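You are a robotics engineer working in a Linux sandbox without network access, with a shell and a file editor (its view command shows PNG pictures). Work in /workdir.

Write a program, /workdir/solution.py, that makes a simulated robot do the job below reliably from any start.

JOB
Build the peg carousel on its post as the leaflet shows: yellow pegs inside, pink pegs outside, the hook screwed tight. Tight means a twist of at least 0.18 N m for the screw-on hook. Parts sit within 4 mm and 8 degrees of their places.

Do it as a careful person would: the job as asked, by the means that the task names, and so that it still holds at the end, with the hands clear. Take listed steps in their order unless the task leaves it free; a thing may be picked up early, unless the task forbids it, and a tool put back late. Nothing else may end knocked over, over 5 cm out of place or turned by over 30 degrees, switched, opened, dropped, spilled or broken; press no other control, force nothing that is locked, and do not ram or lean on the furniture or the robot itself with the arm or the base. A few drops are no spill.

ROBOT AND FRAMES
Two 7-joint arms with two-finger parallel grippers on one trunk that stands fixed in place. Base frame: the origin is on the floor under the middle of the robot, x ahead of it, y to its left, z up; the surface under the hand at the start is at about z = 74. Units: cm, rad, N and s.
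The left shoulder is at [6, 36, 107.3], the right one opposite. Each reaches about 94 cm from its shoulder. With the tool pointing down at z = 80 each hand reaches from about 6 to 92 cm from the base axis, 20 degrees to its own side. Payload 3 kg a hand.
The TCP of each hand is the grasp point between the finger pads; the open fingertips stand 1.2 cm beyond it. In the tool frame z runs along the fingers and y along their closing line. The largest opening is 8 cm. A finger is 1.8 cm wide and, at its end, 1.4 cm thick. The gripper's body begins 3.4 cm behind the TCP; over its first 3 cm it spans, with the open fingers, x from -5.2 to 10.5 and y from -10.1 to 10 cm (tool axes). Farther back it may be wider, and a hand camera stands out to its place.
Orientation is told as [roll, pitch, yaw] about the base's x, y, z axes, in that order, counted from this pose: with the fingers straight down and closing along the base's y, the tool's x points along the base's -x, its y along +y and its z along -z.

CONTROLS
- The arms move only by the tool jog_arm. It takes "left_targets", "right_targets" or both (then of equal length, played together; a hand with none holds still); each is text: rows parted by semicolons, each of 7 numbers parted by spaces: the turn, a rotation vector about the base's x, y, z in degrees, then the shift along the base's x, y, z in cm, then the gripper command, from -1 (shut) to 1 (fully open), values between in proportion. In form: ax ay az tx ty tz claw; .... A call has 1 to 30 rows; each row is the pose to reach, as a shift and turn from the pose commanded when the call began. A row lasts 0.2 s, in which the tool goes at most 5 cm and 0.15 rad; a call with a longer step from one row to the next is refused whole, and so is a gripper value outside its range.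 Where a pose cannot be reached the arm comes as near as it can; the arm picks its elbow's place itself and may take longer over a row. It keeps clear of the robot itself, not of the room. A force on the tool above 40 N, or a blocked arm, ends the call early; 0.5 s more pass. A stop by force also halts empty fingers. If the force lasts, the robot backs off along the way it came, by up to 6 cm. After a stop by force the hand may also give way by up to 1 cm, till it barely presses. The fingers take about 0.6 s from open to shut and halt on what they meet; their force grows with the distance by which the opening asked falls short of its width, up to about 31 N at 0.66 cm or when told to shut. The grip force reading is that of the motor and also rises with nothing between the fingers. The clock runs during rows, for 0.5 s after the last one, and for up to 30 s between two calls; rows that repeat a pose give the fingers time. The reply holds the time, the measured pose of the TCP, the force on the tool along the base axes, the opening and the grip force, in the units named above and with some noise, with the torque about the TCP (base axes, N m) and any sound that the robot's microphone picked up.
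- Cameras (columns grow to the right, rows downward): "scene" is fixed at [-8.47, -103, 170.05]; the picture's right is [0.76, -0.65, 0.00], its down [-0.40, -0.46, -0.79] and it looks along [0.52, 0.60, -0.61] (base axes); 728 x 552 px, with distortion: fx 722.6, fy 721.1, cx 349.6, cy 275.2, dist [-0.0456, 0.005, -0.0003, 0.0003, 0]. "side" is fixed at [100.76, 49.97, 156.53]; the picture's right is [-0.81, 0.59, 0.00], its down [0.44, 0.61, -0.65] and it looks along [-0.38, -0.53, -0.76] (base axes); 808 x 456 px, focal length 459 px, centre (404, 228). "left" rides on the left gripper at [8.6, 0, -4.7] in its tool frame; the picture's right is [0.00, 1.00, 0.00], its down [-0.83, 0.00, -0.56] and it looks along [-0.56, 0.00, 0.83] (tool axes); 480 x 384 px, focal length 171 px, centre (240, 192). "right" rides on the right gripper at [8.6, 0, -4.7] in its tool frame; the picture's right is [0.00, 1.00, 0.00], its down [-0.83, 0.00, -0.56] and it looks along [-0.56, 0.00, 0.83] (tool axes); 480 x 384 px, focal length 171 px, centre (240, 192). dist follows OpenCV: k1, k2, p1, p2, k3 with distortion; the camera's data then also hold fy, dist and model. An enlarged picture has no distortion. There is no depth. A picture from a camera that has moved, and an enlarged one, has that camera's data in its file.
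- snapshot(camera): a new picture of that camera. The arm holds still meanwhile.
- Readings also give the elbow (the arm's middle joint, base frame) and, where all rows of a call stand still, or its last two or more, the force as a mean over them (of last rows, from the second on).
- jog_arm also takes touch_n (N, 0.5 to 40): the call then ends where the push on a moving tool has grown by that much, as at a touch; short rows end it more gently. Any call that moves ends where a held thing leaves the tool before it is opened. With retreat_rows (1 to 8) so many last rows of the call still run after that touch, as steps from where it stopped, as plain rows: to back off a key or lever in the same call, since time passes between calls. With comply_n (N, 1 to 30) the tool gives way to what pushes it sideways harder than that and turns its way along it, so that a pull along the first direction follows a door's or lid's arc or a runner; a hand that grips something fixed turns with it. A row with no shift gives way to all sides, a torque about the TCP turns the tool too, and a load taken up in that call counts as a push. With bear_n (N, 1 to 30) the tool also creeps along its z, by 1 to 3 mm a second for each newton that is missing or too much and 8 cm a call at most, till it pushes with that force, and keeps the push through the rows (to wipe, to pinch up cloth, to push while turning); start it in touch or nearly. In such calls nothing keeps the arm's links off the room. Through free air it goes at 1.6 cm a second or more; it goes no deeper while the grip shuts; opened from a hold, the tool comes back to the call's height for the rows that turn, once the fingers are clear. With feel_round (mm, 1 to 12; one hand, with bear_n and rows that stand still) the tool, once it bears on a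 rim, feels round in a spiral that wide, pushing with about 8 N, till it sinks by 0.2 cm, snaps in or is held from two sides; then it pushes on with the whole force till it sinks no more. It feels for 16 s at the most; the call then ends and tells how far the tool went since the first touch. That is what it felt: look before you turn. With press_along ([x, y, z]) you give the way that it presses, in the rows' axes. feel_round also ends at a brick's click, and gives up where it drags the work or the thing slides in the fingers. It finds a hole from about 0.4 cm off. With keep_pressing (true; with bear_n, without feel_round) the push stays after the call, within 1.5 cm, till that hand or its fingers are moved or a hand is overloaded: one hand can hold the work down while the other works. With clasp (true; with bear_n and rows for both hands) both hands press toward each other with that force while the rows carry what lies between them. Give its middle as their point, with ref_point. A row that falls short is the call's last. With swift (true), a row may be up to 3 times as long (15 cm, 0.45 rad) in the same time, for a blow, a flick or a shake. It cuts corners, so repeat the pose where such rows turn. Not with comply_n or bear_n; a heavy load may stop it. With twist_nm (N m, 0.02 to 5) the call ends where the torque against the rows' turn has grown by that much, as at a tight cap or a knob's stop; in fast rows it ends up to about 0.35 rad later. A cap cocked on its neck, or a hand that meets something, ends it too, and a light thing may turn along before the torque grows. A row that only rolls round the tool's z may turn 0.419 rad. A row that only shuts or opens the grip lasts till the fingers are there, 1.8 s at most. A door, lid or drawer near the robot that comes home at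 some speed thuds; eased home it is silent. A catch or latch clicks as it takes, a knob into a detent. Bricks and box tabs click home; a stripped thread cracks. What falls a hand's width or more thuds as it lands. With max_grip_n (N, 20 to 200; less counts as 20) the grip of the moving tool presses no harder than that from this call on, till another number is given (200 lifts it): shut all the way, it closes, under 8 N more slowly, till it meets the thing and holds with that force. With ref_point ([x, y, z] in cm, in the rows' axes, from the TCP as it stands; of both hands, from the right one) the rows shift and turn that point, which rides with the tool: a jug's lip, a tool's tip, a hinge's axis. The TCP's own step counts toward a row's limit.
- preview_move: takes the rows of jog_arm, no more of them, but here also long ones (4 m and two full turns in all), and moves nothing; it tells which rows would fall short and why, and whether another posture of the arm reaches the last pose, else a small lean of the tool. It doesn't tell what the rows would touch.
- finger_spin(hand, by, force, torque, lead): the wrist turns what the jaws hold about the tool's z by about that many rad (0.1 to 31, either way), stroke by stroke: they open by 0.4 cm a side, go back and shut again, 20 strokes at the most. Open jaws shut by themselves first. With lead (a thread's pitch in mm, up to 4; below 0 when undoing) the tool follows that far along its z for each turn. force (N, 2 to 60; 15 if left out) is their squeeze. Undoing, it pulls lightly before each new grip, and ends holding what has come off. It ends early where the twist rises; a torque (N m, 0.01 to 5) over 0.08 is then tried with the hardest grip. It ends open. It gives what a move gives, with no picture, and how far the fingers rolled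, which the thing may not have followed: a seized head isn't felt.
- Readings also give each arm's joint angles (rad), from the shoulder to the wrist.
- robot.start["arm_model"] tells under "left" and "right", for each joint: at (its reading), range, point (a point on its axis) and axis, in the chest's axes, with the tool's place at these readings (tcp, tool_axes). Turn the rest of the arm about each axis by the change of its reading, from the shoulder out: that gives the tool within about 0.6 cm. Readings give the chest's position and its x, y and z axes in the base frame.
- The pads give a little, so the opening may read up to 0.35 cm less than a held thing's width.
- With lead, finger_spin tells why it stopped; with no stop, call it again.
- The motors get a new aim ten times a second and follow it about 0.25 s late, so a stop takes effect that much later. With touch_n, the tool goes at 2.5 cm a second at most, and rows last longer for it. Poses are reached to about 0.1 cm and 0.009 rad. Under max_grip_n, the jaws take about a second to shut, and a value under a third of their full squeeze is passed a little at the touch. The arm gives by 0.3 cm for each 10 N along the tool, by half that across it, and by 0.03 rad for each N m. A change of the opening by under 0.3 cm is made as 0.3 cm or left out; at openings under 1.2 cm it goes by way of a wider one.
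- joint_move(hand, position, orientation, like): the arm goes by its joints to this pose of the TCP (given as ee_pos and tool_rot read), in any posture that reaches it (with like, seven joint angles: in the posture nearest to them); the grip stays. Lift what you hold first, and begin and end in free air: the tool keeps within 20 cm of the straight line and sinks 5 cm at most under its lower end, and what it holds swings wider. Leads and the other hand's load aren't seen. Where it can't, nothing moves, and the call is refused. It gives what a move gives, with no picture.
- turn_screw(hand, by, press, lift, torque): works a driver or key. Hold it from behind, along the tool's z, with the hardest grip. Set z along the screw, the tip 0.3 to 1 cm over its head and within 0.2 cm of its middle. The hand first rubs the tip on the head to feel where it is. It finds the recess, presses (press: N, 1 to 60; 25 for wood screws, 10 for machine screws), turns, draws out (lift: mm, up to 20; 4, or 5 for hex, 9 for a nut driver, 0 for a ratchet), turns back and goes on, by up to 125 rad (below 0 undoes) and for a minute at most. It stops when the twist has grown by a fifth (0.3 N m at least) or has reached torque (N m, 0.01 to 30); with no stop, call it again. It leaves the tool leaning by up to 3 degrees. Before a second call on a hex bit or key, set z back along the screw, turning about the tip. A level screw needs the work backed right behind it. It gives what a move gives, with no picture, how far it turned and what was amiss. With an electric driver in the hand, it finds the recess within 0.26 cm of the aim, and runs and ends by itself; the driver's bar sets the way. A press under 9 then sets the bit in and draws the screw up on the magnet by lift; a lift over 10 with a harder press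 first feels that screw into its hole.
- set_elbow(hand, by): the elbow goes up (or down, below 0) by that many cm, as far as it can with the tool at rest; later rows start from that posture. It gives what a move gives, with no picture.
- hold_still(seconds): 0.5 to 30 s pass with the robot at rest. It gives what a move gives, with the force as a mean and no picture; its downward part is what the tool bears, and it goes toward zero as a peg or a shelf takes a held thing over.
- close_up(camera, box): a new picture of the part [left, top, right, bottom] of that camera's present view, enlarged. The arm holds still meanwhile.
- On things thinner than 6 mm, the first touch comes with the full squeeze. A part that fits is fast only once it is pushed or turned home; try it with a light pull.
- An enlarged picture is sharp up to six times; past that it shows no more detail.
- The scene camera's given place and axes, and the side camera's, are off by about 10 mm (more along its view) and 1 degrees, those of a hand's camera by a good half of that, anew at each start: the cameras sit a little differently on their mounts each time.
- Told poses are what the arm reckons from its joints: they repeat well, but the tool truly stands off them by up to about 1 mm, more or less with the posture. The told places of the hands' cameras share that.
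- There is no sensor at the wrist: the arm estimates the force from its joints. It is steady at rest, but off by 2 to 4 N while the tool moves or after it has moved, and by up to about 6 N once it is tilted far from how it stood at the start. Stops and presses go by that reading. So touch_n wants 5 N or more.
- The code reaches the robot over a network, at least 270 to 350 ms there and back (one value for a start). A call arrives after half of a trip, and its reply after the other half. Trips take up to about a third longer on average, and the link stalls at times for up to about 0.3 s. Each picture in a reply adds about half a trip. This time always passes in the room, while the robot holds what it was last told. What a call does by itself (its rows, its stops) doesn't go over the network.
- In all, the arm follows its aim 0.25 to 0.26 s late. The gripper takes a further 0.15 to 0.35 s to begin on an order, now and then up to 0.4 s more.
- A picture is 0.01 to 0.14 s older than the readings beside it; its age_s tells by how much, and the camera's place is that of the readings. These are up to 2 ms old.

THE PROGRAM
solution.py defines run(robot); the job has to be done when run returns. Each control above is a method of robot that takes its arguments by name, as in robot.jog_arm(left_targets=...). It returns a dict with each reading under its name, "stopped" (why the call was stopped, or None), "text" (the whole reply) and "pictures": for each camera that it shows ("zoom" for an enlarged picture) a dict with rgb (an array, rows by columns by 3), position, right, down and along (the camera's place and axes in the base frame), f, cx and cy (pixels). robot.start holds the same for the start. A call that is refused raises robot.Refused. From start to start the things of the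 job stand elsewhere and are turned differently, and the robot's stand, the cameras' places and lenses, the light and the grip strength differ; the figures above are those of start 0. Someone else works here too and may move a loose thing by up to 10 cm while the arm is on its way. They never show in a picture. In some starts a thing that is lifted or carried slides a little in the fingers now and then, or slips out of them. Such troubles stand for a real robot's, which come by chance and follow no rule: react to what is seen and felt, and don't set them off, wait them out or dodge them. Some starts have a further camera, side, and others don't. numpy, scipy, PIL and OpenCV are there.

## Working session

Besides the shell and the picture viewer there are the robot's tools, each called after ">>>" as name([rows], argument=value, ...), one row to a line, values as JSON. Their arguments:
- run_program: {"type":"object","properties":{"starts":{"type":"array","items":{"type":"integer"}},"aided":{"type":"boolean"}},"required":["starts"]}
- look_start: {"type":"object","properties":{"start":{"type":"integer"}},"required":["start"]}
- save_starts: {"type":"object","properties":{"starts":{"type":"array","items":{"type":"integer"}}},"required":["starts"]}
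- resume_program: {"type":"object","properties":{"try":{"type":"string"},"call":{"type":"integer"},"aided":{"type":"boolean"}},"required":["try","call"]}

Start 0 reads:
t: 0.0
left_ee_pos: [63.5, 14.54, 108.59]
left_tool_rot: [0.002, 0.002, -0.002]
left_wrist_force: [0.0, 0.0, 0.0]
left_ft_torque: [0.0, 0.0, 0.0]
left_opening: 8.0
left_finger_force: 0.0
left_joint angles: [0.297, 0.19, 0.066, 1.784, -0.014, 1.171, 0.365]
left_elbow: [19.29, 31.4, 136.79]
right_ee_pos: [62.6, -31.29, 107.79]
right_tool_rot: [0.0, 0.0, -0.002]
right_wrist_force: [0.0, 0.0, 0.0]
right_ft_torque: [0.0, 0.0, 0.0]
right_opening: 8.0
right_finger_force: 0.1
right_joint angles: [0.091, 0.056, -0.009, 1.981, 0.0, 1.105, 0.084]
right_elbow: [16.01, -35.2, 138.39]
chest position: [0.0, 0.0, 107.31]
chest axes: [[1.0, 0.0, 0.0], [0.0, 1.0, 0.0], [0.0, 0.0, 1.0]]
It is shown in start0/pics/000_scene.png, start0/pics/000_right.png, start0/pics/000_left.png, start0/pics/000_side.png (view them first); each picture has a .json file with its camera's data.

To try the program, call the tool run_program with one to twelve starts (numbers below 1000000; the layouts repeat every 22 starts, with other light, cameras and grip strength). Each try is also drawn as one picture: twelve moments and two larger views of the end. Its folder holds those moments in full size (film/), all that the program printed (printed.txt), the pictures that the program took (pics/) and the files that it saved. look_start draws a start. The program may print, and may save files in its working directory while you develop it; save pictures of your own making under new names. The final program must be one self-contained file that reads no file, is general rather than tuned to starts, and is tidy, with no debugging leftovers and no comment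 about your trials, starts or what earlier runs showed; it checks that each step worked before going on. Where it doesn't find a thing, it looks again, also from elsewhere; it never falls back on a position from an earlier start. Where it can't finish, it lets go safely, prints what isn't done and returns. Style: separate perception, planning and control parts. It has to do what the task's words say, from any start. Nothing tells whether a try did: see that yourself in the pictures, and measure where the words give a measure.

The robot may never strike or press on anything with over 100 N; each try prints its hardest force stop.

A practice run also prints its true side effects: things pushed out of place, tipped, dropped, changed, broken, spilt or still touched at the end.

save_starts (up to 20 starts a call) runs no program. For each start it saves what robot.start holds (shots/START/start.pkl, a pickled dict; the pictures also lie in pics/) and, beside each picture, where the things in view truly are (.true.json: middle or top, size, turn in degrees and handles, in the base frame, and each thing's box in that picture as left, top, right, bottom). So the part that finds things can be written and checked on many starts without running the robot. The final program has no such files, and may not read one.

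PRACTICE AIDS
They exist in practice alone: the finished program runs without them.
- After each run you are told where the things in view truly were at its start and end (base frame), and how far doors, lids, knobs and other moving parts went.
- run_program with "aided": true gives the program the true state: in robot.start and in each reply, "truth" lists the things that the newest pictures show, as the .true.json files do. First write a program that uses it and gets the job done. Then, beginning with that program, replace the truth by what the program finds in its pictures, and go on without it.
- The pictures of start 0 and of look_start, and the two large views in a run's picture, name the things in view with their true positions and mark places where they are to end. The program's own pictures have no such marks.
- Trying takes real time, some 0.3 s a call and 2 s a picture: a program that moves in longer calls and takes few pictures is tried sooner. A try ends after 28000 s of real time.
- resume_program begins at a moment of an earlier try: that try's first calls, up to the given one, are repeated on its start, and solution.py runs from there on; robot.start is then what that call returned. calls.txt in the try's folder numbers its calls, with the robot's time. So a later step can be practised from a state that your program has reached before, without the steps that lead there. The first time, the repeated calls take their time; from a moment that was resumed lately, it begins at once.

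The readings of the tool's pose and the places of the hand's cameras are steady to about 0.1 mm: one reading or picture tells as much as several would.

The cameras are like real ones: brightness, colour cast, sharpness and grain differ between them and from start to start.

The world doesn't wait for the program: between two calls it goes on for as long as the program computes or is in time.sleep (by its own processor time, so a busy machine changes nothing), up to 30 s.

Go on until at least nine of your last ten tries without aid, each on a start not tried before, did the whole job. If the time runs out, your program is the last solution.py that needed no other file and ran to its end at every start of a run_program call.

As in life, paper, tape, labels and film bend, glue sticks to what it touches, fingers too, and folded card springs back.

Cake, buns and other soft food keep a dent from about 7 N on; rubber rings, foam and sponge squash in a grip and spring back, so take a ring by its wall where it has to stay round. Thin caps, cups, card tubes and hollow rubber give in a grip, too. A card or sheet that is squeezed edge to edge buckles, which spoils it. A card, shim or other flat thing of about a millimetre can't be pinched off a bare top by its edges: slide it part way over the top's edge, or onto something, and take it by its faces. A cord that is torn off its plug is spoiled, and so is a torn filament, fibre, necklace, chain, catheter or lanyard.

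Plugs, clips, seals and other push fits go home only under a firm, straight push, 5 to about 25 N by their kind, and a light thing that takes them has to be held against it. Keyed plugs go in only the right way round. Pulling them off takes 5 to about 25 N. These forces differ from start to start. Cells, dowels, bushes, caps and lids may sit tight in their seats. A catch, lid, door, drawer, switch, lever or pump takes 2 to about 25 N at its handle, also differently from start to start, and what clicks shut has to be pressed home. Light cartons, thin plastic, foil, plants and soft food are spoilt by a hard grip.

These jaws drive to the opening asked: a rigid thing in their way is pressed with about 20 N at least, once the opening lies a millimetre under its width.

```bash
cd /workdir; ls -laR . | head -50; cat start0/pics/*.json; nproc; free -g; python3 -c "import cv2, scipy, numpy; print(cv2.__version__, scipy.__version__, numpy.__version__)"; pip list 2>/dev/null
```

```text
.:
total 16
drwxr-xr-x  4 agent agent 4096 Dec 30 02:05 .
drwxr-xr-x 22 root  root  4096 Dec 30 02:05 ..
drwxr-xr-x  2 agent agent 4096 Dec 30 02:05 pics
drwxr-xr-x  3 agent agent 4096 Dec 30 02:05 start0

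./pics:
total 8
drwxr-xr-x 2 agent agent 4096 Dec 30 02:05 .
drwxr-xr-x 4 agent agent 4096 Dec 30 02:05 ..

./start0:
total 12
drwxr-xr-x 3 agent agent 4096 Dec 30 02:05 .
drwxr-xr-x 4 agent agent 4096 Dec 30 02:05 ..
drwxr-xr-x 2 agent agent 4096 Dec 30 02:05 pics

./start0/pics:
total 1572
drwxr-xr-x 2 agent agent   4096 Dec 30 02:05 .
drwxr-xr-x 3 agent agent   4096 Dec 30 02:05 ..
-rw-r--r-- 1 agent agent    193 Jan  1  1970 000_left.json
-rw-r--r-- 1 agent agent 282550 Jan  1  1970 000_left.png
-rw-r--r-- 1 agent agent    193 Jan  1  1970 000_right.json
-rw-r--r-- 1 agent agent 248548 Jan  1  1970 000_right.png
-rw-r--r-- 1 agent agent    275 Jan  1  1970 000_scene.json
-rw-r--r-- 1 agent agent 493442 Jan  1  1970 000_scene.png
-rw-r--r-- 1 agent agent    193 Jan  1  1970 000_side.json
-rw-r--r-- 1 agent agent 555212 Jan  1  1970 000_side.png
{"position": [54.93, 14.55, 113.27], "right": [-0.0009, 1.0, 0.0004], "down": [0.8282, 0.0004, 0.5604], "along": [0.5604, 0.0008, -0.8282], "f": 171.3, "cx": 240.0, "cy": 192.0, "age_s": 0.017}{"position": [53.98, -31.22, 112.51], "right": [-0.0013, 1.0, 0.0001], "down": [0.8274, 0.001, 0.5615], "along": [0.5615, 0.0008, -0.8274], "f": 171.3, "cx": 240.0, "cy": 192.0, "age_s": 0.032}{"position": [-8.47, -103.0, 170.05], "right": [0.7588, -0.6513, 0.0], "down": [-0.3958, -0.4611, -0.7942], "along": [0.5173, 0.6027, -0.6076], "f": 722.6, "cx": 349.6, "cy": 275.2, "fy": 721.1, "dist": [-0.0456, 0.005, -0.0003, 0.0003, 0], "model": "radial", "age_s": 0.068}{"position": [100.76, 49.97, 156.53], "right": [-0.81, 0.5865, 0.0], "down": [0.4441, 0.6134, -0.6531], "along": [-0.383, -0.529, -0.7573], "f": 459.3, "cx": 404.0, "cy": 228.0, "age_s": 0.095}2
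               total        used        free      shared  buff/cache   available
Mem:               3           0           3           0           0           3
Swap:              0           0           0
4.12.0 1.16.1 2.3.5
```

View /workdir/start0/pics/000_scene.png

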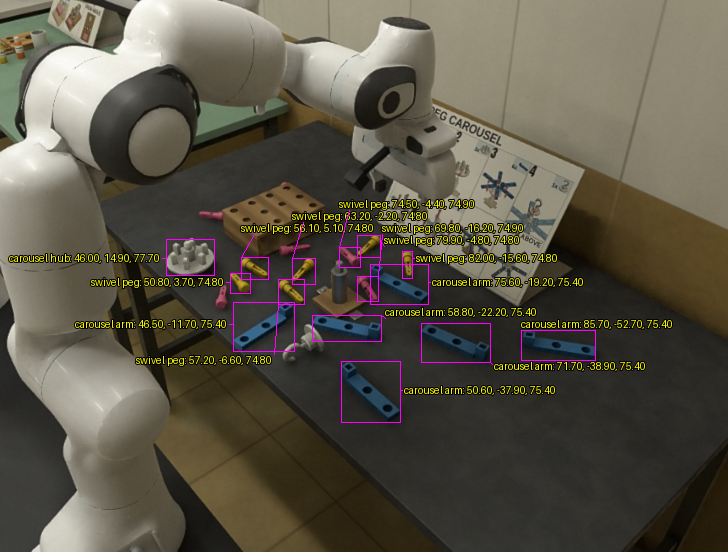

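View /workdir/start0/pics/000_right.png

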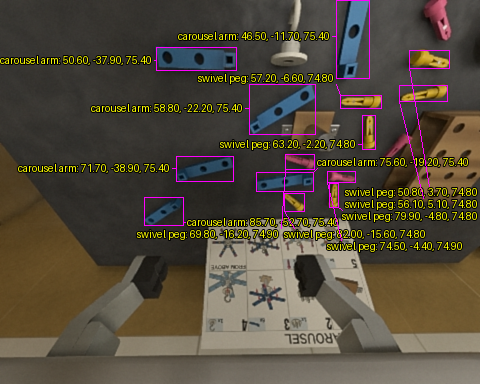

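View /workdir/start0/pics/000_left.png

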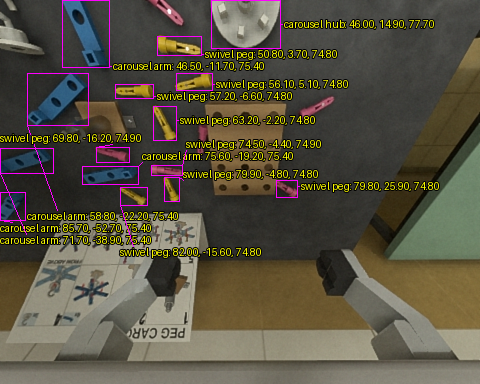

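View /workdir/start0/pics/000_side.png

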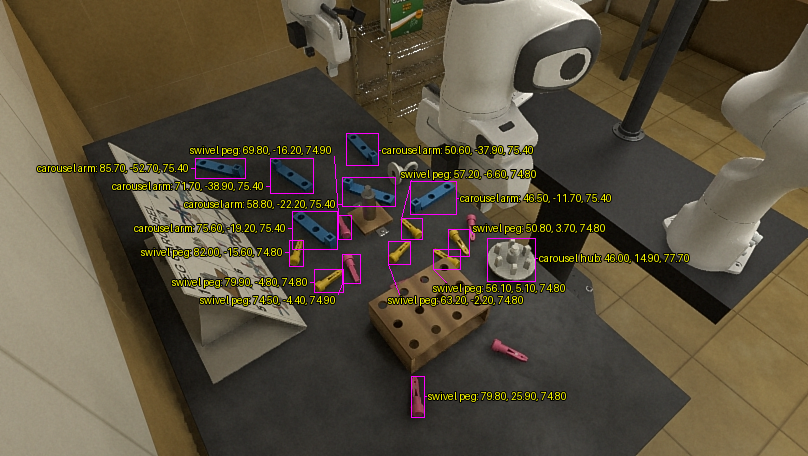

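>>> save_starts(starts=[0,1,2,3,4,5,6,7,8,9,10])

```text
shots/0: start.pkl, pics/000_scene.true.json, pics/000_right.true.json, pics/000_left.true.json, pics/000_side.true.json
shots/1: start.pkl, pics/000_scene.true.json, pics/000_right.true.json, pics/000_left.true.json, pics/000_side.true.json
shots/2: start.pkl, pics/000_scene.true.json, pics/000_right.true.json, pics/000_left.true.json, pics/000_side.true.json
shots/3: start.pkl, pics/000_scene.true.json, pics/000_right.true.json, pics/000_left.true.json, pics/000_side.true.json
shots/4: start.pkl, pics/000_scene.true.json, pics/000_right.true.json, pics/000_left.true.json, pics/000_side.true.json
shots/5: start.pkl, pics/000_scene.true.json, pics/000_right.true.json, pics/000_left.true.json, pics/000_side.true.json
shots/6: start.pkl, pics/000_scene.true.json, pics/000_right.true.json, pics/000_left.true.json, pics/000_side.true.json
shots/7: start.pkl, pics/000_scene.true.json, pics/000_right.true.json, pics/000_left.true.json, pics/000_side.true.json
shots/8: start.pkl, pics/000_scene.true.json, pics/000_right.true.json, pics/000_left.true.json, pics/000_side.true.json
shots/9: start.pkl, pics/000_scene.true.json, pics/000_right.true.json, pics/000_left.true.json, pics/000_side.true.json
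shots/10: start.pkl, pics/000_scene.true.json, pics/000_right.true.json, pics/000_left.true.json, pics/000_side.true.json
```

```bash
cd /workdir; ls -R shots/0; cat shots/0/pics/000_scene.true.json; python3 -c "
import pickle
d=pickle.load(open('shots/0/start.pkl','rb'))
for k,v in d.items():
    if k!='pictures': print(k, v)
    else:
        for c,p in v.items(): print(c, {a:(b if a!='rgb' else b.shape) for a,b in p.items()})
"
```

```text
shots/0:
pics
start.pkl

shots/0/pics:
000_left.json
000_left.png
000_left.true.json
000_right.json
000_right.png
000_right.true.json
000_scene.json
000_scene.png
000_scene.true.json
000_side.json
000_side.png
000_side.true.json
{"time_s": 0.0, "things": [{"name": "carousel hub", "centre": [46.0, 14.9, 77.7], "size": [10.2, 10.2, 7.4], "yaw": -71.0, "tilt": 0, "foot_top_z": [74.0, 81.4], "box": [166, 239, 214, 275]}, {"name": "carousel arm", "centre": [58.8, -22.2, 75.4], "size": [13.5, 2.7, 2.8], "yaw": 120.0, "tilt": 0, "foot_top_z": [74.0, 76.8], "box": [312, 315, 381, 341]}, {"name": "carousel arm", "centre": [50.6, -37.9, 75.4], "size": [13.5, 2.7, 2.8], "yaw": -92.0, "tilt": 0, "foot_top_z": [74.0, 76.8], "box": [341, 361, 400, 422]}, {"name": "carousel arm", "centre": [75.6, -19.2, 75.4], "size": [13.5, 2.7, 2.8], "yaw": -79.0, "tilt": 0, "foot_top_z": [74.0, 76.8], "box": [370, 264, 428, 304]}, {"name": "carousel arm", "centre": [85.7, -52.7, 75.4], "size": [13.5, 2.7, 2.8], "yaw": -55.0, "tilt": 0, "foot_top_z": [74.0, 76.8], "box": [521, 330, 595, 360]}, {"name": "carousel arm", "centre": [71.7, -38.9, 75.4], "size": [13.5, 2.7, 2.8], "yaw": 104.0, "tilt": 0, "foot_top_z": [74.0, 76.8], "box": [421, 323, 490, 362]}, {"name": "carousel arm", "centre": [46.5, -11.7, 75.4], "size": [13.5, 2.7, 2.8], "yaw": -175.0, "tilt": 0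, "foot_top_z": [74.0, 76.8], "box": [233, 302, 294, 351]}, {"name": "swivel peg", "centre": [50.8, 3.7, 74.8], "size": [2.2, 2.2, 6.9], "yaw": -8.0, "tilt": 83, "foot_top_z": [73.4, 76.3], "box": [230, 273, 250, 293]}, {"name": "swivel peg", "centre": [56.1, 5.1, 74.8], "size": [2.2, 2.2, 6.9], "yaw": -170.0, "tilt": 83, "foot_top_z": [73.4, 76.3], "box": [241, 257, 268, 279]}, {"name": "swivel peg", "centre": [63.2, -2.2, 74.8], "size": [2.2, 2.2, 6.9], "yaw": 109.0, "tilt": 83, "foot_top_z": [73.4, 76.3], "box": [292, 258, 315, 284]}, {"name": "swivel peg", "centre": [57.2, -6.6, 74.8], "size": [2.2, 2.2, 6.9], "yaw": -180.0, "tilt": 83, "foot_top_z": [73.4, 76.3], "box": [278, 279, 304, 304]}, {"name": "swivel peg", "centre": [79.9, -4.8, 74.8], "size": [2.2, 2.2, 6.9], "yaw": 101.0, "tilt": 83, "foot_top_z": [73.4, 76.3], "box": [357, 235, 380, 257]}, {"name": "swivel peg", "centre": [82.0, -15.6, 74.8], "size": [2.2, 2.2, 6.9], "yaw": 140.0, "tilt": 83, "foot_top_z": [73.4, 76.3], "box": [402, 251, 412, 278]}, {"name": "swivel peg", "centre": [74.5, -4.4, 74.9], "size": [2.2, 2.2, 6.9], "yaw": 5.0, "tilt": 85, "foot_top_z": [73.3, 76.5], "box": [339, 247, 360, 267]}, {"name": "swivel peg", "centre": [79.8, 25.9, 74.8], "size": [2.2, 2.2, 6.9], "yaw": 148.0, "tilt": 83, "foot_top_z": [73.4, 76.3]}, {"name": "swivel peg", "centre": [69.8, -16.2, 74.9], "size": [2.2, 2.2, 6.9], "yaw": -33.0, "tilt": 85, "foot_top_z": [73.3, 76.5], "box": [357, 276, 378, 301]}]}stopped None
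text t: 0.0
left_ee_pos: [63.5, 14.54, 108.59]
left_tool_rot: [0.002, 0.002, -0.002]
left_wrist_force: [0.0, 0.0, 0.0]
left_ft_torque: [0.0, 0.0, 0.0]
left_opening: 8.0
left_finger_force: 0.0
left_joint angles: [0.297, 0.19, 0.066, 1.784, -0.014, 1.171, 0.365]
left_elbow: [19.29, 31.4, 136.79]
right_ee_pos: [62.6, -31.29, 107.79]
right_tool_rot: [0.0, 0.0, -0.002]
right_wrist_force: [0.0, 0.0, 0.0]
right_ft_torque: [0.0, 0.0, 0.0]
right_opening: 8.0
right_finger_force: 0.1
right_joint angles: [0.091, 0.056, -0.009, 1.981, 0.0, 1.105, 0.084]
right_elbow: [16.01, -35.2, 138.39]
chest position: [0.0, 0.0, 107.31]
chest axes: [[1.0, 0.0, 0.0], [0.0, 1.0, 0.0], [0.0, 0.0, 1.0]]
t 0.0
left_ee_pos [63.5, 14.54, 108.59]
left_tool_rot [0.002, 0.002, -0.002]
left_wrist_force [0.0, 0.0, 0.0]
left_ft_torque [0.0, 0.0, 0.0]
left_opening 8.0
left_finger_force 0.0
left_joint angles [0.297, 0.19, 0.066, 1.784, -0.014, 1.171, 0.365]
left_elbow [19.29, 31.4, 136.79]
right_ee_pos [62.6, -31.29, 107.79]
right_tool_rot [0.0, 0.0, -0.002]
right_wrist_force [0.0, 0.0, 0.0]
right_ft_torque [0.0, 0.0, 0.0]
right_opening 8.0
right_finger_force 0.1
right_joint angles [0.091, 0.056, -0.009, 1.981, 0.0, 1.105, 0.084]
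right_elbow [16.01, -35.2, 138.39]
chest position [0.0, 0.0, 107.31]
chest axes [[1.0, 0.0, 0.0], [0.0, 1.0, 0.0], [0.0, 0.0, 1.0]]
scene {'position': array([  -8.47, -103.  ,  170.05]), 'right': array([ 0.7588, -0.6513,  0.    ]), 'down': array([-0.3958, -0.4611, -0.7942]), 'along': array([ 0.5173,  0.6027, -0.6076]), 'f': 722.6, 'cx': 349.6, 'cy': 275.2, 'fy': 721.1, 'dist': array([-0.0456,  0.005 , -0.0003,  0.0003,  0.    ]), 'model': 'radial', 'age_s': 0.068, 'rgb': (552, 728, 3)}
right {'position': array([ 53.98, -31.22, 112.51]), 'right': array([-1.3e-03,  1.0e+00,  1.0e-04]), 'down': array([0.8274, 0.001 , 0.5615]), 'along': array([ 5.615e-01,  8.000e-04, -8.274e-01]), 'f': 171.3, 'cx': 240.0, 'cy': 192.0, 'age_s': 0.032, 'rgb': (384, 480, 3)}
left {'position': array([ 54.93,  14.55, 113.27]), 'right': array([-9.e-04,  1.e+00,  4.e-04]), 'down': array([8.282e-01, 4.000e-04, 5.604e-01]), 'along': array([ 5.604e-01,  8.000e-04, -8.282e-01]), 'f': 171.3, 'cx': 240.0, 'cy': 192.0, 'age_s': 0.017, 'rgb': (384, 480, 3)}
side {'position': array([100.76,  49.97, 156.53]), 'right': array([-0.81  ,  0.5865,  0.    ]), 'down': array([ 0.4441,  0.6134, -0.6531]), 'along': array([-0.383 , -0.529 , -0.7573]), 'f': 459.3, 'cx': 404.0, 'cy': 228.0, 'age_s': 0.095, 'rgb': (456, 808, 3)}
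arm_model {'left': {'at': [0.29653, 0.18989, 0.06562, 1.78408, -0.01361, 1.17024, 0.36442], 'range': [[-2.86234, 2.86234], [-1.72788, 1.72788], [-2.86234, 2.86234], [0.10472, 3.03687], [-2.86234, 2.86234], [-0.57596, 3.12414], [-3.64774, 2.07694]], 'point': [[6.0, 36.0, 0.0], [6.0, 36.0, 0.0], [11.7, 34.26, 31.03], [19.28, 31.38, 29.48], [55.32, 17.68, 22.02], [55.32, 17.68, 22.02], [63.52, 14.54, 11.3]], 'axis': [[0.0, 0.0, -1.0], [0.2922, 0.9564, 0.0], [-0.1805, 0.0551, -0.982], [0.353, 0.9355, -0.0124], [-0.859, 0.3293, 0.3919], [0.3581, 0.9337, 0.0002], [0.002, -0.001, 1.0]], 'slides': [False, False, False, False, False, False, False], 'tcp': [63.5, 14.55, 1.3], 'tool_axes': [[-1.0, 0.0018, 0.002], [0.0018, 1.0, 0.001], [-0.002, 0.001, -1.0]]}, 'right': {'at': [0.09111, 0.05568, -0.00803, 1.98165, 0.0007, 1.10479, 0.0836], 'range': [[-2.86234, 2.86234], [-1.72788, 1.72788], [-2.86234, 2.86234], [0.10472, 3.03687], [-2.86234, 2.86234], [-0.57596, 3.12414], [-3.64774, 2.07694]], 'point': [[6.0, -36.0, 0.0], [6.0, -36.0, 0.0], [7.75, -35.84, 31.55], [15.96, -35.16, 31.09], [53.84, -32.01, 21.19], [53.84, -32.01, 21.19], [62.6, -31.29, 10.49]], 'axis': [[0.0, 0.0, 1.0], [-0.0909, 0.9959, 0.0], [0.0554, 0.0051, 0.9985], [-0.0829, 0.9966, -0.0004], [0.8901, 0.0738, -0.4498], [-0.0825, 0.9966, 0.0002], [-0.0006, 0.0002, -1.0]], 'slides': [False, False, False, False, False, False, False], 'tcp': [62.6, -31.28, 0.49], 'tool_axes': [[-1.0, 0.0009, 0.0006], [0.0009, 1.0, 0.0002], [-0.0006, 0.0002, -1.0]]}}
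```

>>> save_starts(starts=[11,12,13,14,15,16,17,18,19,20,21])

```text
shots/11: start.pkl, pics/000_scene.true.json, pics/000_right.true.json, pics/000_left.true.json, pics/000_side.true.json
shots/12: start.pkl, pics/000_scene.true.json, pics/000_right.true.json, pics/000_left.true.json, pics/000_side.true.json
shots/13: start.pkl, pics/000_scene.true.json, pics/000_right.true.json, pics/000_left.true.json, pics/000_side.true.json
shots/14: start.pkl, pics/000_scene.true.json, pics/000_right.true.json, pics/000_left.true.json, pics/000_side.true.json
shots/15: start.pkl, pics/000_scene.true.json, pics/000_right.true.json, pics/000_left.true.json, pics/000_side.true.json
shots/16: start.pkl, pics/000_scene.true.json, pics/000_right.true.json, pics/000_left.true.json, pics/000_side.true.json
shots/17: start.pkl, pics/000_scene.true.json, pics/000_right.true.json, pics/000_left.true.json, pics/000_side.true.json
shots/18: start.pkl, pics/000_scene.true.json, pics/000_right.true.json, pics/000_left.true.json, pics/000_side.true.json
shots/19: start.pkl, pics/000_scene.true.json, pics/000_right.true.json, pics/000_left.true.json, pics/000_side.true.json
shots/20: start.pkl, pics/000_scene.true.json, pics/000_right.true.json, pics/000_left.true.json, pics/000_side.true.json
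shots/21: start.pkl, pics/000_scene.true.json, pics/000_right.true.json, pics/000_left.true.json, pics/000_side.true.json
```

```bash
cd /workdir; python3 -c "
import json,glob
for s in range(11):
    seen={}
    for f in glob.glob(f'shots/{s}/pics/*.true.json'):
        d=json.load(open(f))
        for t in d['things']:
            seen[(t['name'],tuple(t['centre']))]=t
    print('start',s, [k for k in d if k!='things'])
    for k,t in sorted(seen.items()):
        print('   ',{a:b for a,b in t.items() if a!='box'})
    if s>1: break
"
```

```text
start 0 ['time_s']
    {'name': 'carousel arm', 'centre': [46.5, -11.7, 75.4], 'size': [13.5, 2.7, 2.8], 'yaw': -175.0, 'tilt': 0, 'foot_top_z': [74.0, 76.8]}
    {'name': 'carousel arm', 'centre': [50.6, -37.9, 75.4], 'size': [13.5, 2.7, 2.8], 'yaw': -92.0, 'tilt': 0, 'foot_top_z': [74.0, 76.8]}
    {'name': 'carousel arm', 'centre': [58.8, -22.2, 75.4], 'size': [13.5, 2.7, 2.8], 'yaw': 120.0, 'tilt': 0, 'foot_top_z': [74.0, 76.8]}
    {'name': 'carousel arm', 'centre': [71.7, -38.9, 75.4], 'size': [13.5, 2.7, 2.8], 'yaw': 104.0, 'tilt': 0, 'foot_top_z': [74.0, 76.8]}
    {'name': 'carousel arm', 'centre': [75.6, -19.2, 75.4], 'size': [13.5, 2.7, 2.8], 'yaw': -79.0, 'tilt': 0, 'foot_top_z': [74.0, 76.8]}
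    {'name': 'carousel arm', 'centre': [85.7, -52.7, 75.4], 'size': [13.5, 2.7, 2.8], 'yaw': -55.0, 'tilt': 0, 'foot_top_z': [74.0, 76.8]}
    {'name': 'carousel hub', 'centre': [46.0, 14.9, 77.7], 'size': [10.2, 10.2, 7.4], 'yaw': -71.0, 'tilt': 0, 'foot_top_z': [74.0, 81.4]}
    {'name': 'swivel peg', 'centre': [50.8, 3.7, 74.8], 'size': [2.2, 2.2, 6.9], 'yaw': -8.0, 'tilt': 83, 'foot_top_z': [73.4, 76.3]}
    {'name': 'swivel peg', 'centre': [56.1, 5.1, 74.8], 'size': [2.2, 2.2, 6.9], 'yaw': -170.0, 'tilt': 83, 'foot_top_z': [73.4, 76.3]}
    {'name': 'swivel peg', 'centre': [57.2, -6.6, 74.8], 'size': [2.2, 2.2, 6.9], 'yaw': -180.0, 'tilt': 83, 'foot_top_z': [73.4, 76.3]}
    {'name': 'swivel peg', 'centre': [63.2, -2.2, 74.8], 'size': [2.2, 2.2, 6.9], 'yaw': 109.0, 'tilt': 83, 'foot_top_z': [73.4, 76.3]}
    {'name': 'swivel peg', 'centre': [69.8, -16.2, 74.9], 'size': [2.2, 2.2, 6.9], 'yaw': -33.0, 'tilt': 85, 'foot_top_z': [73.3, 76.5]}
    {'name': 'swivel peg', 'centre': [74.5, -4.4, 74.9], 'size': [2.2, 2.2, 6.9], 'yaw': 5.0, 'tilt': 85, 'foot_top_z': [73.3, 76.5]}
    {'name': 'swivel peg', 'centre': [79.8, 25.9, 74.8], 'size': [2.2, 2.2, 6.9], 'yaw': 148.0, 'tilt': 83, 'foot_top_z': [73.4, 76.3]}
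    {'name': 'swivel peg', 'centre': [79.9, -4.8, 74.8], 'size': [2.2, 2.2, 6.9], 'yaw': 101.0, 'tilt': 83, 'foot_top_z': [73.4, 76.3]}
    {'name': 'swivel peg', 'centre': [82.0, -15.6, 74.8], 'size': [2.2, 2.2, 6.9], 'yaw': 140.0, 'tilt': 83, 'foot_top_z': [73.4, 76.3]}
start 1 ['time_s']
    {'name': 'carousel arm', 'centre': [49.3, -7.2, 75.4], 'size': [13.5, 2.7, 2.8], 'yaw': -81.0, 'tilt': 0, 'foot_top_z': [74.0, 76.8]}
    {'name': 'carousel arm', 'centre': [64.0, -35.8, 75.4], 'size': [13.5, 2.7, 2.8], 'yaw': 29.0, 'tilt': 0, 'foot_top_z': [74.0, 76.8]}
    {'name': 'carousel arm', 'centre': [79.0, -15.2, 75.4], 'size': [13.5, 2.7, 2.8], 'yaw': 89.0, 'tilt': 0, 'foot_top_z': [74.0, 76.8]}
    {'name': 'carousel arm', 'centre': [81.4, -30.9, 75.4], 'size': [13.5, 2.7, 2.8], 'yaw': -132.0, 'tilt': 0, 'foot_top_z': [74.0, 76.8]}
    {'name': 'carousel arm', 'centre': [88.9, -5.5, 75.4], 'size': [13.5, 2.7, 2.8], 'yaw': 92.0, 'tilt': 0, 'foot_top_z': [74.0, 76.8]}
    {'name': 'carousel arm', 'centre': [93.0, -48.4, 75.4], 'size': [13.5, 2.7, 2.8], 'yaw': -2.0, 'tilt': 0, 'foot_top_z': [74.0, 76.8]}
    {'name': 'carousel hub', 'centre': [55.3, 15.9, 77.7], 'size': [10.2, 10.2, 7.4], 'yaw': -175.0, 'tilt': 0, 'foot_top_z': [74.0, 81.4]}
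    {'name': 'swivel peg', 'centre': [55.3, 23.9, 74.8], 'size': [2.2, 2.2, 6.9], 'yaw': 123.0, 'tilt': 83, 'foot_top_z': [73.4, 76.3]}
    {'name': 'swivel peg', 'centre': [59.1, -7.0, 74.8], 'size': [2.2, 2.2, 6.9], 'yaw': 144.0, 'tilt': 83, 'foot_top_z': [73.4, 76.3]}
    {'name': 'swivel peg', 'centre': [64.8, 3.3, 74.9], 'size': [2.2, 2.2, 6.9], 'yaw': -52.0, 'tilt': 86, 'foot_top_z': [73.1, 76.7]}
    {'name': 'swivel peg', 'centre': [67.1, -4.5, 75.4], 'size': [2.2, 2.2, 6.9], 'yaw': 140.0, 'tilt': 96, 'foot_top_z': [73.9, 77.0]}
    {'name': 'swivel peg', 'centre': [67.4, 29.1, 74.8], 'size': [2.2, 2.2, 6.9], 'yaw': -122.0, 'tilt': 83, 'foot_top_z': [73.4, 76.3]}
    {'name': 'swivel peg', 'centre': [70.8, 31.8, 74.8], 'size': [2.2, 2.2, 6.9], 'yaw': 90.0, 'tilt': 83, 'foot_top_z': [73.4, 76.3]}
    {'name': 'swivel peg', 'centre': [76.0, 1.5, 74.8], 'size': [2.2, 2.2, 6.9], 'yaw': 62.0, 'tilt': 83, 'foot_top_z': [73.4, 76.3]}
    {'name': 'swivel peg', 'centre': [81.9, -2.0, 74.8], 'size': [2.2, 2.2, 6.9], 'yaw': -77.0, 'tilt': 83, 'foot_top_z': [73.4, 76.3]}
    {'name': 'swivel peg', 'centre': [91.4, 15.1, 74.8], 'size': [2.2, 2.2, 6.9], 'yaw': -128.0, 'tilt': 83, 'foot_top_z': [73.4, 76.3]}
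start 2 ['time_s']
    {'name': 'carousel arm', 'centre': [42.5, -19.3, 75.4], 'size': [13.5, 2.7, 2.8], 'yaw': -85.0, 'tilt': 0, 'foot_top_z': [74.0, 76.8]}
    {'name': 'carousel arm', 'centre': [44.4, -3.8, 75.4], 'size': [13.5, 2.7, 2.8], 'yaw': -138.0, 'tilt': 0, 'foot_top_z': [74.0, 76.8]}
    {'name': 'carousel arm', 'centre': [53.3, -19.5, 75.4], 'size': [13.5, 2.7, 2.8], 'yaw': -147.0, 'tilt': 0, 'foot_top_z': [74.0, 76.8]}
    {'name': 'carousel arm', 'centre': [56.0, -37.7, 75.4], 'size': [13.5, 2.7, 2.8], 'yaw': 92.0, 'tilt': 0, 'foot_top_z': [74.0, 76.8]}
    {'name': 'carousel arm', 'centre': [62.5, -37.1, 75.4], 'size': [13.5, 2.7, 2.8], 'yaw': 96.0, 'tilt': 0, 'foot_top_z': [74.0, 76.8]}
    {'name': 'carousel arm', 'centre': [69.1, -29.6, 75.4], 'size': [13.5, 2.7, 2.8], 'yaw': 97.0, 'tilt': 0, 'foot_top_z': [74.0, 76.8]}
    {'name': 'carousel hub', 'centre': [74.0, -2.2, 77.7], 'size': [10.2, 10.2, 7.4], 'yaw': -57.0, 'tilt': 0, 'foot_top_z': [74.0, 81.4]}
    {'name': 'swivel peg', 'centre': [40.6, 11.2, 74.8], 'size': [2.2, 2.2, 6.9], 'yaw': 8.0, 'tilt': 83, 'foot_top_z': [73.4, 76.3]}
    {'name': 'swivel peg', 'centre': [48.4, 35.1, 74.8], 'size': [2.2, 2.2, 6.9], 'yaw': -38.0, 'tilt': 83, 'foot_top_z': [73.4, 76.3]}
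    {'name': 'swivel peg', 'centre': [49.7, 4.0, 74.8], 'size': [2.2, 2.2, 6.9], 'yaw': -129.0, 'tilt': 83, 'foot_top_z': [73.4, 76.3]}
    {'name': 'swivel peg', 'centre': [50.4, 26.5, 74.8], 'size': [2.2, 2.2, 6.9], 'yaw': -170.0, 'tilt': 83, 'foot_top_z': [73.4, 76.3]}
    {'name': 'swivel peg', 'centre': [56.7, 15.3, 75.2], 'size': [2.2, 2.2, 6.9], 'yaw': 2.0, 'tilt': 91, 'foot_top_z': [74.0, 76.4]}
    {'name': 'swivel peg', 'centre': [63.5, -8.4, 75.5], 'size': [2.2, 2.2, 6.9], 'yaw': -113.0, 'tilt': 71, 'foot_top_z': [73.4, 77.7]}
    {'name': 'swivel peg', 'centre': [74.7, 23.4, 74.8], 'size': [2.2, 2.2, 6.9], 'yaw': 8.0, 'tilt': 83, 'foot_top_z': [73.4, 76.3]}
    {'name': 'swivel peg', 'centre': [77.2, 12.2, 74.8], 'size': [2.2, 2.2, 6.9], 'yaw': -161.0, 'tilt': 83, 'foot_top_z': [73.4, 76.3]}
    {'name': 'swivel peg', 'centre': [80.9, 27.8, 74.8], 'size': [2.2, 2.2, 6.9], 'yaw': -67.0, 'tilt': 83, 'foot_top_z': [73.4, 76.3]}
```

View /workdir/shots/0/pics/000_scene.png

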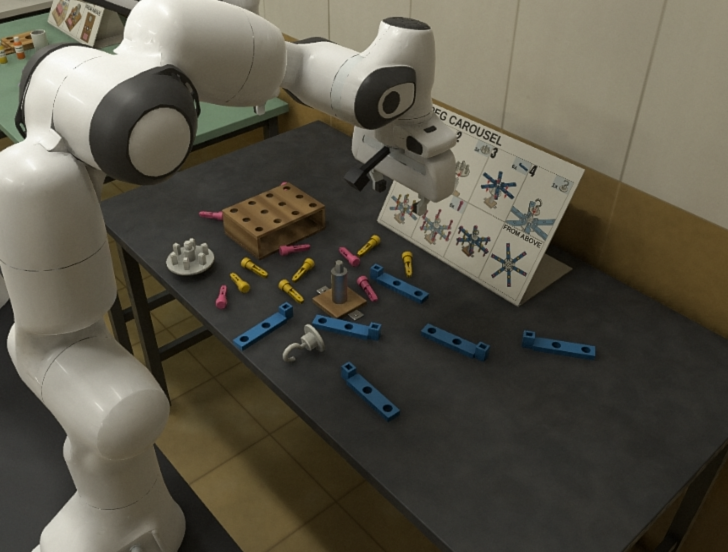

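```bash
cd /workdir; cat > solution.py <<'EOF'
import numpy as np, cv2
def run(robot):
    s=robot.start
    print(s.get('truth'))
    for box in ([370,90,600,310],[370,90,490,200],[470,130,590,250],[370,180,490,290],[460,200,580,310],[155,225,235,285],[270,310,340,370],[300,250,380,325],[210,170,340,270],[225,245,325,315],[305,300,395,350]):
        r=robot.close_up(camera='scene',box=box)
        z=r['pictures']['zoom']
        print(box,r['t'],{k:(v if k!='rgb' else v.shape) for k,v in z.items()})
    for box in ([195,230,380,355],[200,0,330,90]):
        r=robot.close_up(camera='right',box=box)
        z=r['pictures']['zoom']
        print(box,r['t'],{k:(v if k!='rgb' else v.shape) for k,v in z.items()})
    print(r['text'])
    print([m for m in dir(robot) if not m.startswith('_')])
EOF
```

```text
(no output)
```

>>> run_program(starts=[0], aided=true)

```text
start 0: the program crashed; ended at 1 s after 1 calls; force stops 0; side effects: none; picture: runs/003_start0/film.png
truly, at the start (base frame, cm): carousel hub middle [46.0, 14.9, 77.7], turned -71.0 degrees; carousel arm middle [58.8, -22.2, 75.4], turned 120.0 degrees; carousel arm middle [50.6, -37.9, 75.4], turned -92.0 degrees; carousel arm middle [75.6, -19.2, 75.4], turned -79.0 degrees; carousel arm middle [85.7, -52.7, 75.4], turned -55.0 degrees; carousel arm middle [71.7, -38.9, 75.4], turned 104.0 degrees; carousel arm middle [46.5, -11.7, 75.4], turned -175.0 degrees; swivel peg middle [50.8, 3.7, 74.8], turned -8.0 degrees; swivel peg middle [56.1, 5.1, 74.8], turned -170.0 degrees; swivel peg middle [63.2, -2.2, 74.8], turned 109.0 degrees; swivel peg middle [57.2, -6.6, 74.8], turned -180.0 degrees; swivel peg middle [79.9, -4.8, 74.8], turned 101.0 degrees; swivel peg middle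 [82.0, -15.6, 74.8], turned 140.0 degrees; swivel peg middle [74.5, -4.4, 74.9], turned 5.0 degrees; swivel peg middle [79.8, 25.9, 74.8], turned 148.0 degrees; swivel peg middle [69.8, -16.2, 74.9], turned -33.0 degrees
truly, at the end (base frame, cm): carousel hub middle [46.0, 14.9, 77.7], turned -71.0 degrees; carousel arm middle [58.8, -22.2, 75.4], turned 120.0 degrees; carousel arm middle [50.6, -37.9, 75.4], turned -92.0 degrees; carousel arm middle [75.6, -19.2, 75.4], turned -79.0 degrees; carousel arm middle [85.7, -52.7, 75.4], turned -55.0 degrees; carousel arm middle [71.7, -38.9, 75.4], turned 104.0 degrees; carousel arm middle [46.5, -11.7, 75.4], turned -175.0 degrees; swivel peg middle [50.8, 3.7, 74.8], turned -8.0 degrees; swivel peg middle [56.1, 5.1, 74.8], turned -170.0 degrees; swivel peg middle [63.2, -2.2, 74.8], turned 109.0 degrees; swivel peg middle [57.2, -6.6, 74.8], turned -180.0 degrees; swivel peg middle [79.9, -4.8, 74.8], turned 101.0 degrees; swivel peg middle [82.0, -15.6, 74.8], turned 140.0 degrees; swivel peg middle [74.5, -4.4, 74.9], turned 5.0 degrees; swivel peg middle [79.8, 25.9, 74.8], turned 148.0 degrees; swivel peg middle [69.8, -16.2, 74.9], turned -33.0 degrees
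7.7], 'size': [10.2, 10.2, 7.4], 'yaw': -71.0, 'tilt': 0, 'foot_top_z': [74.0, 81.4]}, {'name': 'carousel arm', 'centre': [58.8, -22.2, 75.4], 'size': [13.5, 2.7, 2.8], 'yaw': 120.0, 'tilt': 0, 'foot_top_z': [74.0, 76.8]}, {'name': 'carousel arm', 'centre': [50.6, -37.9, 75.4], 'size': [13.5, 2.7, 2.8], 'yaw': -92.0, 'tilt': 0, 'foot_top_z': [74.0, 76.8]}, {'name': 'carousel arm', 'centre': [75.6, -19.2, 75.4], 'size': [13.5, 2.7, 2.8], 'yaw': -79.0, 'tilt': 0, 'foot_top_z': [74.0, 76.8]}, {'name': 'carousel arm', 'centre': [85.7, -52.7, 75.4], 'size': [13.5, 2.7, 2.8], 'yaw': -55.0, 'tilt': 0, 'foot_top_z': [74.0, 76.8]}, {'name': 'carousel arm', 'centre': [71.7, -38.9, 75.4], 'size': [13.5, 2.7, 2.8], 'yaw': 104.0, 'tilt': 0, 'foot_top_z': [74.0, 76.8]}, {'name': 'carousel arm', 'centre': [46.5, -11.7, 75.4], 'size': [13.5, 2.7, 2.8], 'yaw': -175.0, 'tilt': 0, 'foot_top_z': [74.0, 76.8]}, {'name': 'swivel peg', 'centre': [50.8, 3.7, 74.8], 'size': [2.2, 2.2, 6.9], 'yaw': -8.0, 'tilt': 83, 'foot_top_z': [73.4, 76.3]}, {'name': 'swivel peg', 'centre': [56.1, 5.1, 74.8], 'size': [2.2, 2.2, 6.9], 'yaw': -170.0, 'tilt': 83, 'foot_top_z': [73.4, 76.3]}, {'name': 'swivel peg', 'centre': [63.2, -2.2, 74.8], 'size': [2.2, 2.2, 6.9], 'yaw': 109.0, 'tilt': 83, 'foot_top_z': [73.4, 76.3]}, {'name': 'swivel peg', 'centre': [57.2, -6.6, 74.8], 'size': [2.2, 2.2, 6.9], 'yaw': -180.0, 'tilt': 83, 'foot_top_z': [73.4, 76.3]}, {'name': 'swivel peg', 'centre': [79.9, -4.8, 74.8], 'size': [2.2, 2.2, 6.9], 'yaw': 101.0, 'tilt': 83, 'foot_top_z': [73.4, 76.3]}, {'name': 'swivel peg', 'centre': [82.0, -15.6, 74.8], 'size': [2.2, 2.2, 6.9], 'yaw': 140.0, 'tilt': 83, 'foot_top_z': [73.4, 76.3]}, {'name': 'swivel peg', 'centre': [74.5, -4.4, 74.9], 'size': [2.2, 2.2, 6.9], 'yaw': 5.0, 'tilt': 85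, 'foot_top_z': [73.3, 76.5]}, {'name': 'swivel peg', 'centre': [79.8, 25.9, 74.8], 'size': [2.2, 2.2, 6.9], 'yaw': 148.0, 'tilt': 83, 'foot_top_z': [73.4, 76.3]}, {'name': 'swivel peg', 'centre': [69.8, -16.2, 74.9], 'size': [2.2, 2.2, 6.9], 'yaw': -33.0, 'tilt': 85, 'foot_top_z': [73.3, 76.5]}]
Traceback (most recent call last):
  File "solution.py", line 8, in run
    print(box,r['t'],{k:(v if k!='rgb' else v.shape) for k,v in z.items()})
              ~^^^^^
KeyError: 't'
```

```bash
cd /workdir; sed -i "s/r\['t'\]/list(r.keys())/; s/print(s.get('truth'))/pass/" solution.py; cat solution.py; ls runs/003_start0 runs/003_start0/*
```

```text
import numpy as np, cv2
def run(robot):
    s=robot.start
    pass
    for box in ([370,90,600,310],[370,90,490,200],[470,130,590,250],[370,180,490,290],[460,200,580,310],[155,225,235,285],[270,310,340,370],[300,250,380,325],[210,170,340,270],[225,245,325,315],[305,300,395,350]):
        r=robot.close_up(camera='scene',box=box)
        z=r['pictures']['zoom']
        print(box,list(r.keys()),{k:(v if k!='rgb' else v.shape) for k,v in z.items()})
    for box in ([195,230,380,355],[200,0,330,90]):
        r=robot.close_up(camera='right',box=box)
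        z=r['pictures']['zoom']
        print(box,list(r.keys()),{k:(v if k!='rgb' else v.shape) for k,v in z.items()})
    print(r['text'])
    print([m for m in dir(robot) if not m.startswith('_')])
runs/003_start0/calls.txt
runs/003_start0/film.png
runs/003_start0/printed.txt
runs/003_start0/solution.py

runs/003_start0:
calls.txt
film
film.png
pics
printed.txt
solution.py

runs/003_start0/film:
00_0s.png
01_0s.png
02_0s.png
03_0s.png
04_0s.png
05_0s.png
06_1s.png
07_1s.png
08_1s.png
09_1s.png
10_1s.png
11_1s.png

runs/003_start0/pics:
000_left.json
000_left.png
000_right.json
000_right.png
000_scene.json
000_scene.png
000_side.json
000_side.png
001_zoom.json
001_zoom.png
```

>>> run_program(starts=[0], aided=true)

```text
start 0: the program ran to its end; ended at 7 s after 13 calls; force stops 0; side effects: none; picture: runs/004_start0/film.png
truly, at the start (base frame, cm): carousel hub middle [46.0, 14.9, 77.7], turned -71.0 degrees; carousel arm middle [58.8, -22.2, 75.4], turned 120.0 degrees; carousel arm middle [50.6, -37.9, 75.4], turned -92.0 degrees; carousel arm middle [75.6, -19.2, 75.4], turned -79.0 degrees; carousel arm middle [85.7, -52.7, 75.4], turned -55.0 degrees; carousel arm middle [71.7, -38.9, 75.4], turned 104.0 degrees; carousel arm middle [46.5, -11.7, 75.4], turned -175.0 degrees; swivel peg middle [50.8, 3.7, 74.8], turned -8.0 degrees; swivel peg middle [56.1, 5.1, 74.8], turned -170.0 degrees; swivel peg middle [63.2, -2.2, 74.8], turned 109.0 degrees; swivel peg middle [57.2, -6.6, 74.8], turned -180.0 degrees; swivel peg middle [79.9, -4.8, 74.8], turned 101.0 degrees; swivel peg middle [82.0, -15.6, 74.8], turned 140.0 degrees; swivel peg middle [74.5, -4.4, 74.9], turned 5.0 degrees; swivel peg middle [79.8, 25.9,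 74.8], turned 148.0 degrees; swivel peg middle [69.8, -16.2, 74.9], turned -33.0 degrees
truly, at the end (base frame, cm): carousel hub middle [46.0, 14.9, 77.7], turned -71.0 degrees; carousel arm middle [58.8, -22.2, 75.4], turned 120.0 degrees; carousel arm middle [50.6, -37.9, 75.4], turned -92.0 degrees; carousel arm middle [75.6, -19.2, 75.4], turned -79.0 degrees; carousel arm middle [85.7, -52.7, 75.4], turned -55.0 degrees; carousel arm middle [71.7, -38.9, 75.4], turned 104.0 degrees; carousel arm middle [46.5, -11.7, 75.4], turned -175.0 degrees; swivel peg middle [50.8, 3.7, 74.8], turned -8.0 degrees; swivel peg middle [56.1, 5.1, 74.8], turned -170.0 degrees; swivel peg middle [63.2, -2.2, 74.8], turned 109.0 degrees; swivel peg middle [57.2, -6.6, 74.8], turned -180.0 degrees; swivel peg middle [79.9, -4.8, 74.8], turned 101.0 degrees; swivel peg middle [82.0, -15.6, 74.8], turned 140.0 degrees; swivel peg middle [74.5, -4.4, 74.9], turned 5.0 degrees; swivel peg middle [79.8, 25.9, 74.8], turned 148.0 degrees; swivel peg middle [69.8, -16.2, 74.9], turned -33.0 degrees
: array([ 0.7588, -0.6513,  0.    ]), 'down': array([-0.3958, -0.4611, -0.7942]), 'along': array([ 0.5173,  0.6027, -0.6076]), 'f': 6586.2, 'cx': 770.8, 'cy': -318.0, 'age_s': 0.106, 'rgb': (549, 728, 3)}
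[300, 250, 380, 325] ['stopped', 'text', '7.30 times; it has an f, cx and cy of its own', 'truth', 'pictures'] {'position': array([  -8.47, -103.  ,  170.05]), 'right': array([ 0.7588, -0.6513,  0.    ]), 'down': array([-0.3958, -0.4611, -0.7942]), 'along': array([ 0.5173,  0.6027, -0.6076]), 'f': 5277.9, 'cx': 434.2, 'cy': 184.6, 'age_s': 0.105, 'rgb': (549, 728, 3)}
[210, 170, 340, 270] ['stopped', 'text', '5.47 times; it has an f, cx and cy of its own', 'truth', 'pictures'] {'position': array([  -8.47, -103.  ,  170.05]), 'right': array([ 0.7588, -0.6513,  0.    ]), 'down': array([-0.3958, -0.4611, -0.7942]), 'along': array([ 0.5173,  0.6027, -0.6076]), 'f': 3949.5, 'cx': 772.8, 'cy': 577.4, 'age_s': 0.092, 'rgb': (549, 728, 3)}
[225, 245, 325, 315] ['stopped', 'text', '7.26 times; it has an f, cx and cy of its own', 'truth', 'pictures'] {'position': array([  -8.47, -103.  ,  170.05]), 'right': array([ 0.7588, -0.6513,  0.    ]), 'down': array([-0.3958, -0.4611, -0.7942]), 'along': array([ 0.5173,  0.6027, -0.6076]), 'f': 5248.7, 'cx': 906.6, 'cy': 239.4, 'age_s': 0.121, 'rgb': (549, 728, 3)}
[305, 300, 395, 350] ['stopped', 'text', '8.09 times; it has an f, cx and cy of its own', 'truth', 'pictures'] {'position': array([  -8.47, -103.  ,  170.05]), 'right': array([ 0.7588, -0.6513,  0.    ]), 'down': array([-0.3958, -0.4611, -0.7942]), 'along': array([ 0.5173,  0.6027, -0.6076]), 'f': 5842.4, 'cx': 360.8, 'cy': -129.3, 'age_s': 0.071, 'rgb': (549, 728, 3)}
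[195, 230, 380, 355] ['stopped', 'text', '2.59 times; it has an f, cx and cy of its own', 'truth', 'pictures'] {'position': array([ 53.98, -31.22, 112.51]), 'right': array([-0.0014,  1.    , -0.    ]), 'down': array([0.8274, 0.0011, 0.5616]), 'along': array([ 5.616e-01,  8.000e-04, -8.274e-01]), 'f': 444.4, 'cx': 116.8, 'cy': -68.8, 'age_s': 0.019, 'rgb': (384, 480, 3)}
[200, 0, 330, 90] ['stopped', 'text', '3.69 times; it has an f, cx and cy of its own', 'truth', 'pictures'] {'position': array([ 53.98, -31.22, 112.51]), 'right': array([-0.0013,  1.    , -0.    ]), 'down': array([0.8274, 0.0011, 0.5616]), 'along': array([ 5.616e-01,  8.000e-04, -8.274e-01]), 'f': 632.4, 'cx': 147.7, 'cy': 708.9, 'age_s': 0.025, 'rgb': (384, 480, 3)}
3.69 times; it has an f, cx and cy of its own
['Refused', 'start']
```

```bash
cd /workdir; ls runs/004_start0/pics; cat runs/004_start0/calls.txt; head -c 1500 runs/004_start0/printed.txt
```

```text
000_left.json
000_left.png
000_right.json
000_right.png
000_scene.json
000_scene.png
000_side.json
000_side.png
001_zoom.json
001_zoom.png
002_zoom.json
002_zoom.png
003_zoom.json
003_zoom.png
004_zoom.json
004_zoom.png
005_zoom.json
005_zoom.png
006_zoom.json
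006_zoom.png
007_zoom.json
007_zoom.png
008_zoom.json
008_zoom.png
009_zoom.json
009_zoom.png
010_zoom.json
010_zoom.png
012_zoom.json
012_zoom.png
013_zoom.json
013_zoom.png
014_zoom.json
014_zoom.png
1 0.2 s close_up
2 0.8 s close_up
3 1.3 s close_up
4 1.9 s close_up
5 2.5 s close_up
6 3.1 s close_up
7 3.6 s close_up
8 4.2 s close_up
9 4.8 s close_up
10 5.4 s close_up
11 5.9 s close_up
12 6.5 s close_up
13 7.0 s close_up
[370, 90, 600, 310] ['stopped', 'text', '2.47 times; it has an f, cx and cy of its own', 'truth', 'pictures'] {'position': array([  -8.47, -103.  ,  170.05]), 'right': array([ 0.7588, -0.6513,  0.    ]), 'down': array([-0.3958, -0.4611, -0.7942]), 'along': array([ 0.5173,  0.6027, -0.6076]), 'f': 1786.9, 'cx': 26.6, 'cy': 462.4, 'age_s': 0.078, 'rgb': (549, 728, 3)}
[370, 90, 490, 200] ['stopped', 'text', '4.95 times; it has an f, cx and cy of its own', 'truth', 'pictures'] {'position': array([  -8.47, -103.  ,  170.05]), 'right': array([ 0.7588, -0.6513,  0.    ]), 'down': array([-0.3958, -0.4611, -0.7942]), 'along': array([ 0.5173,  0.6027, -0.6076]), 'f': 3575.1, 'cx': -35.4, 'cy': 922.0, 'age_s': 0.057, 'rgb': (549, 728, 3)}
[470, 130, 590, 250] ['stopped', 'text', '4.54 times; it has an f, cx and cy of its own', 'truth', 'pictures'] {'position': array([  -8.47, -103.  ,  170.05]), 'right': array([ 0.7588, -0.6513,  0.    ]), 'down': array([-0.3958, -0.4611, -0.7942]), 'along': array([ 0.5173,  0.6027, -0.6076]), 'f': 3277.0, 'cx': -458.0, 'cy': 663.8, 'age_s': 0.074, 'rgb': (549, 728, 3)}
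[370, 180, 490, 290] ['stopped', 'text', '4.97 times; it has an f, cx and cy of its own', 'truth', 'pictures'] {'position': array([  -8.47, -103.  ,  170.05]), 'right': array([ 0.7588, -0.6513,  0.    ]), 'down': array([-0.3958, -0.4611, -0.7942]), 'along': array([ 0.5173,  0.6027, -0.6076]), 'f': 3591.5, 'cx': -36.4, 'cy': 475.3, 'age_s': 0.073, 'rgb': (549, 728, 3)}
[460, 200, 580, 31
```

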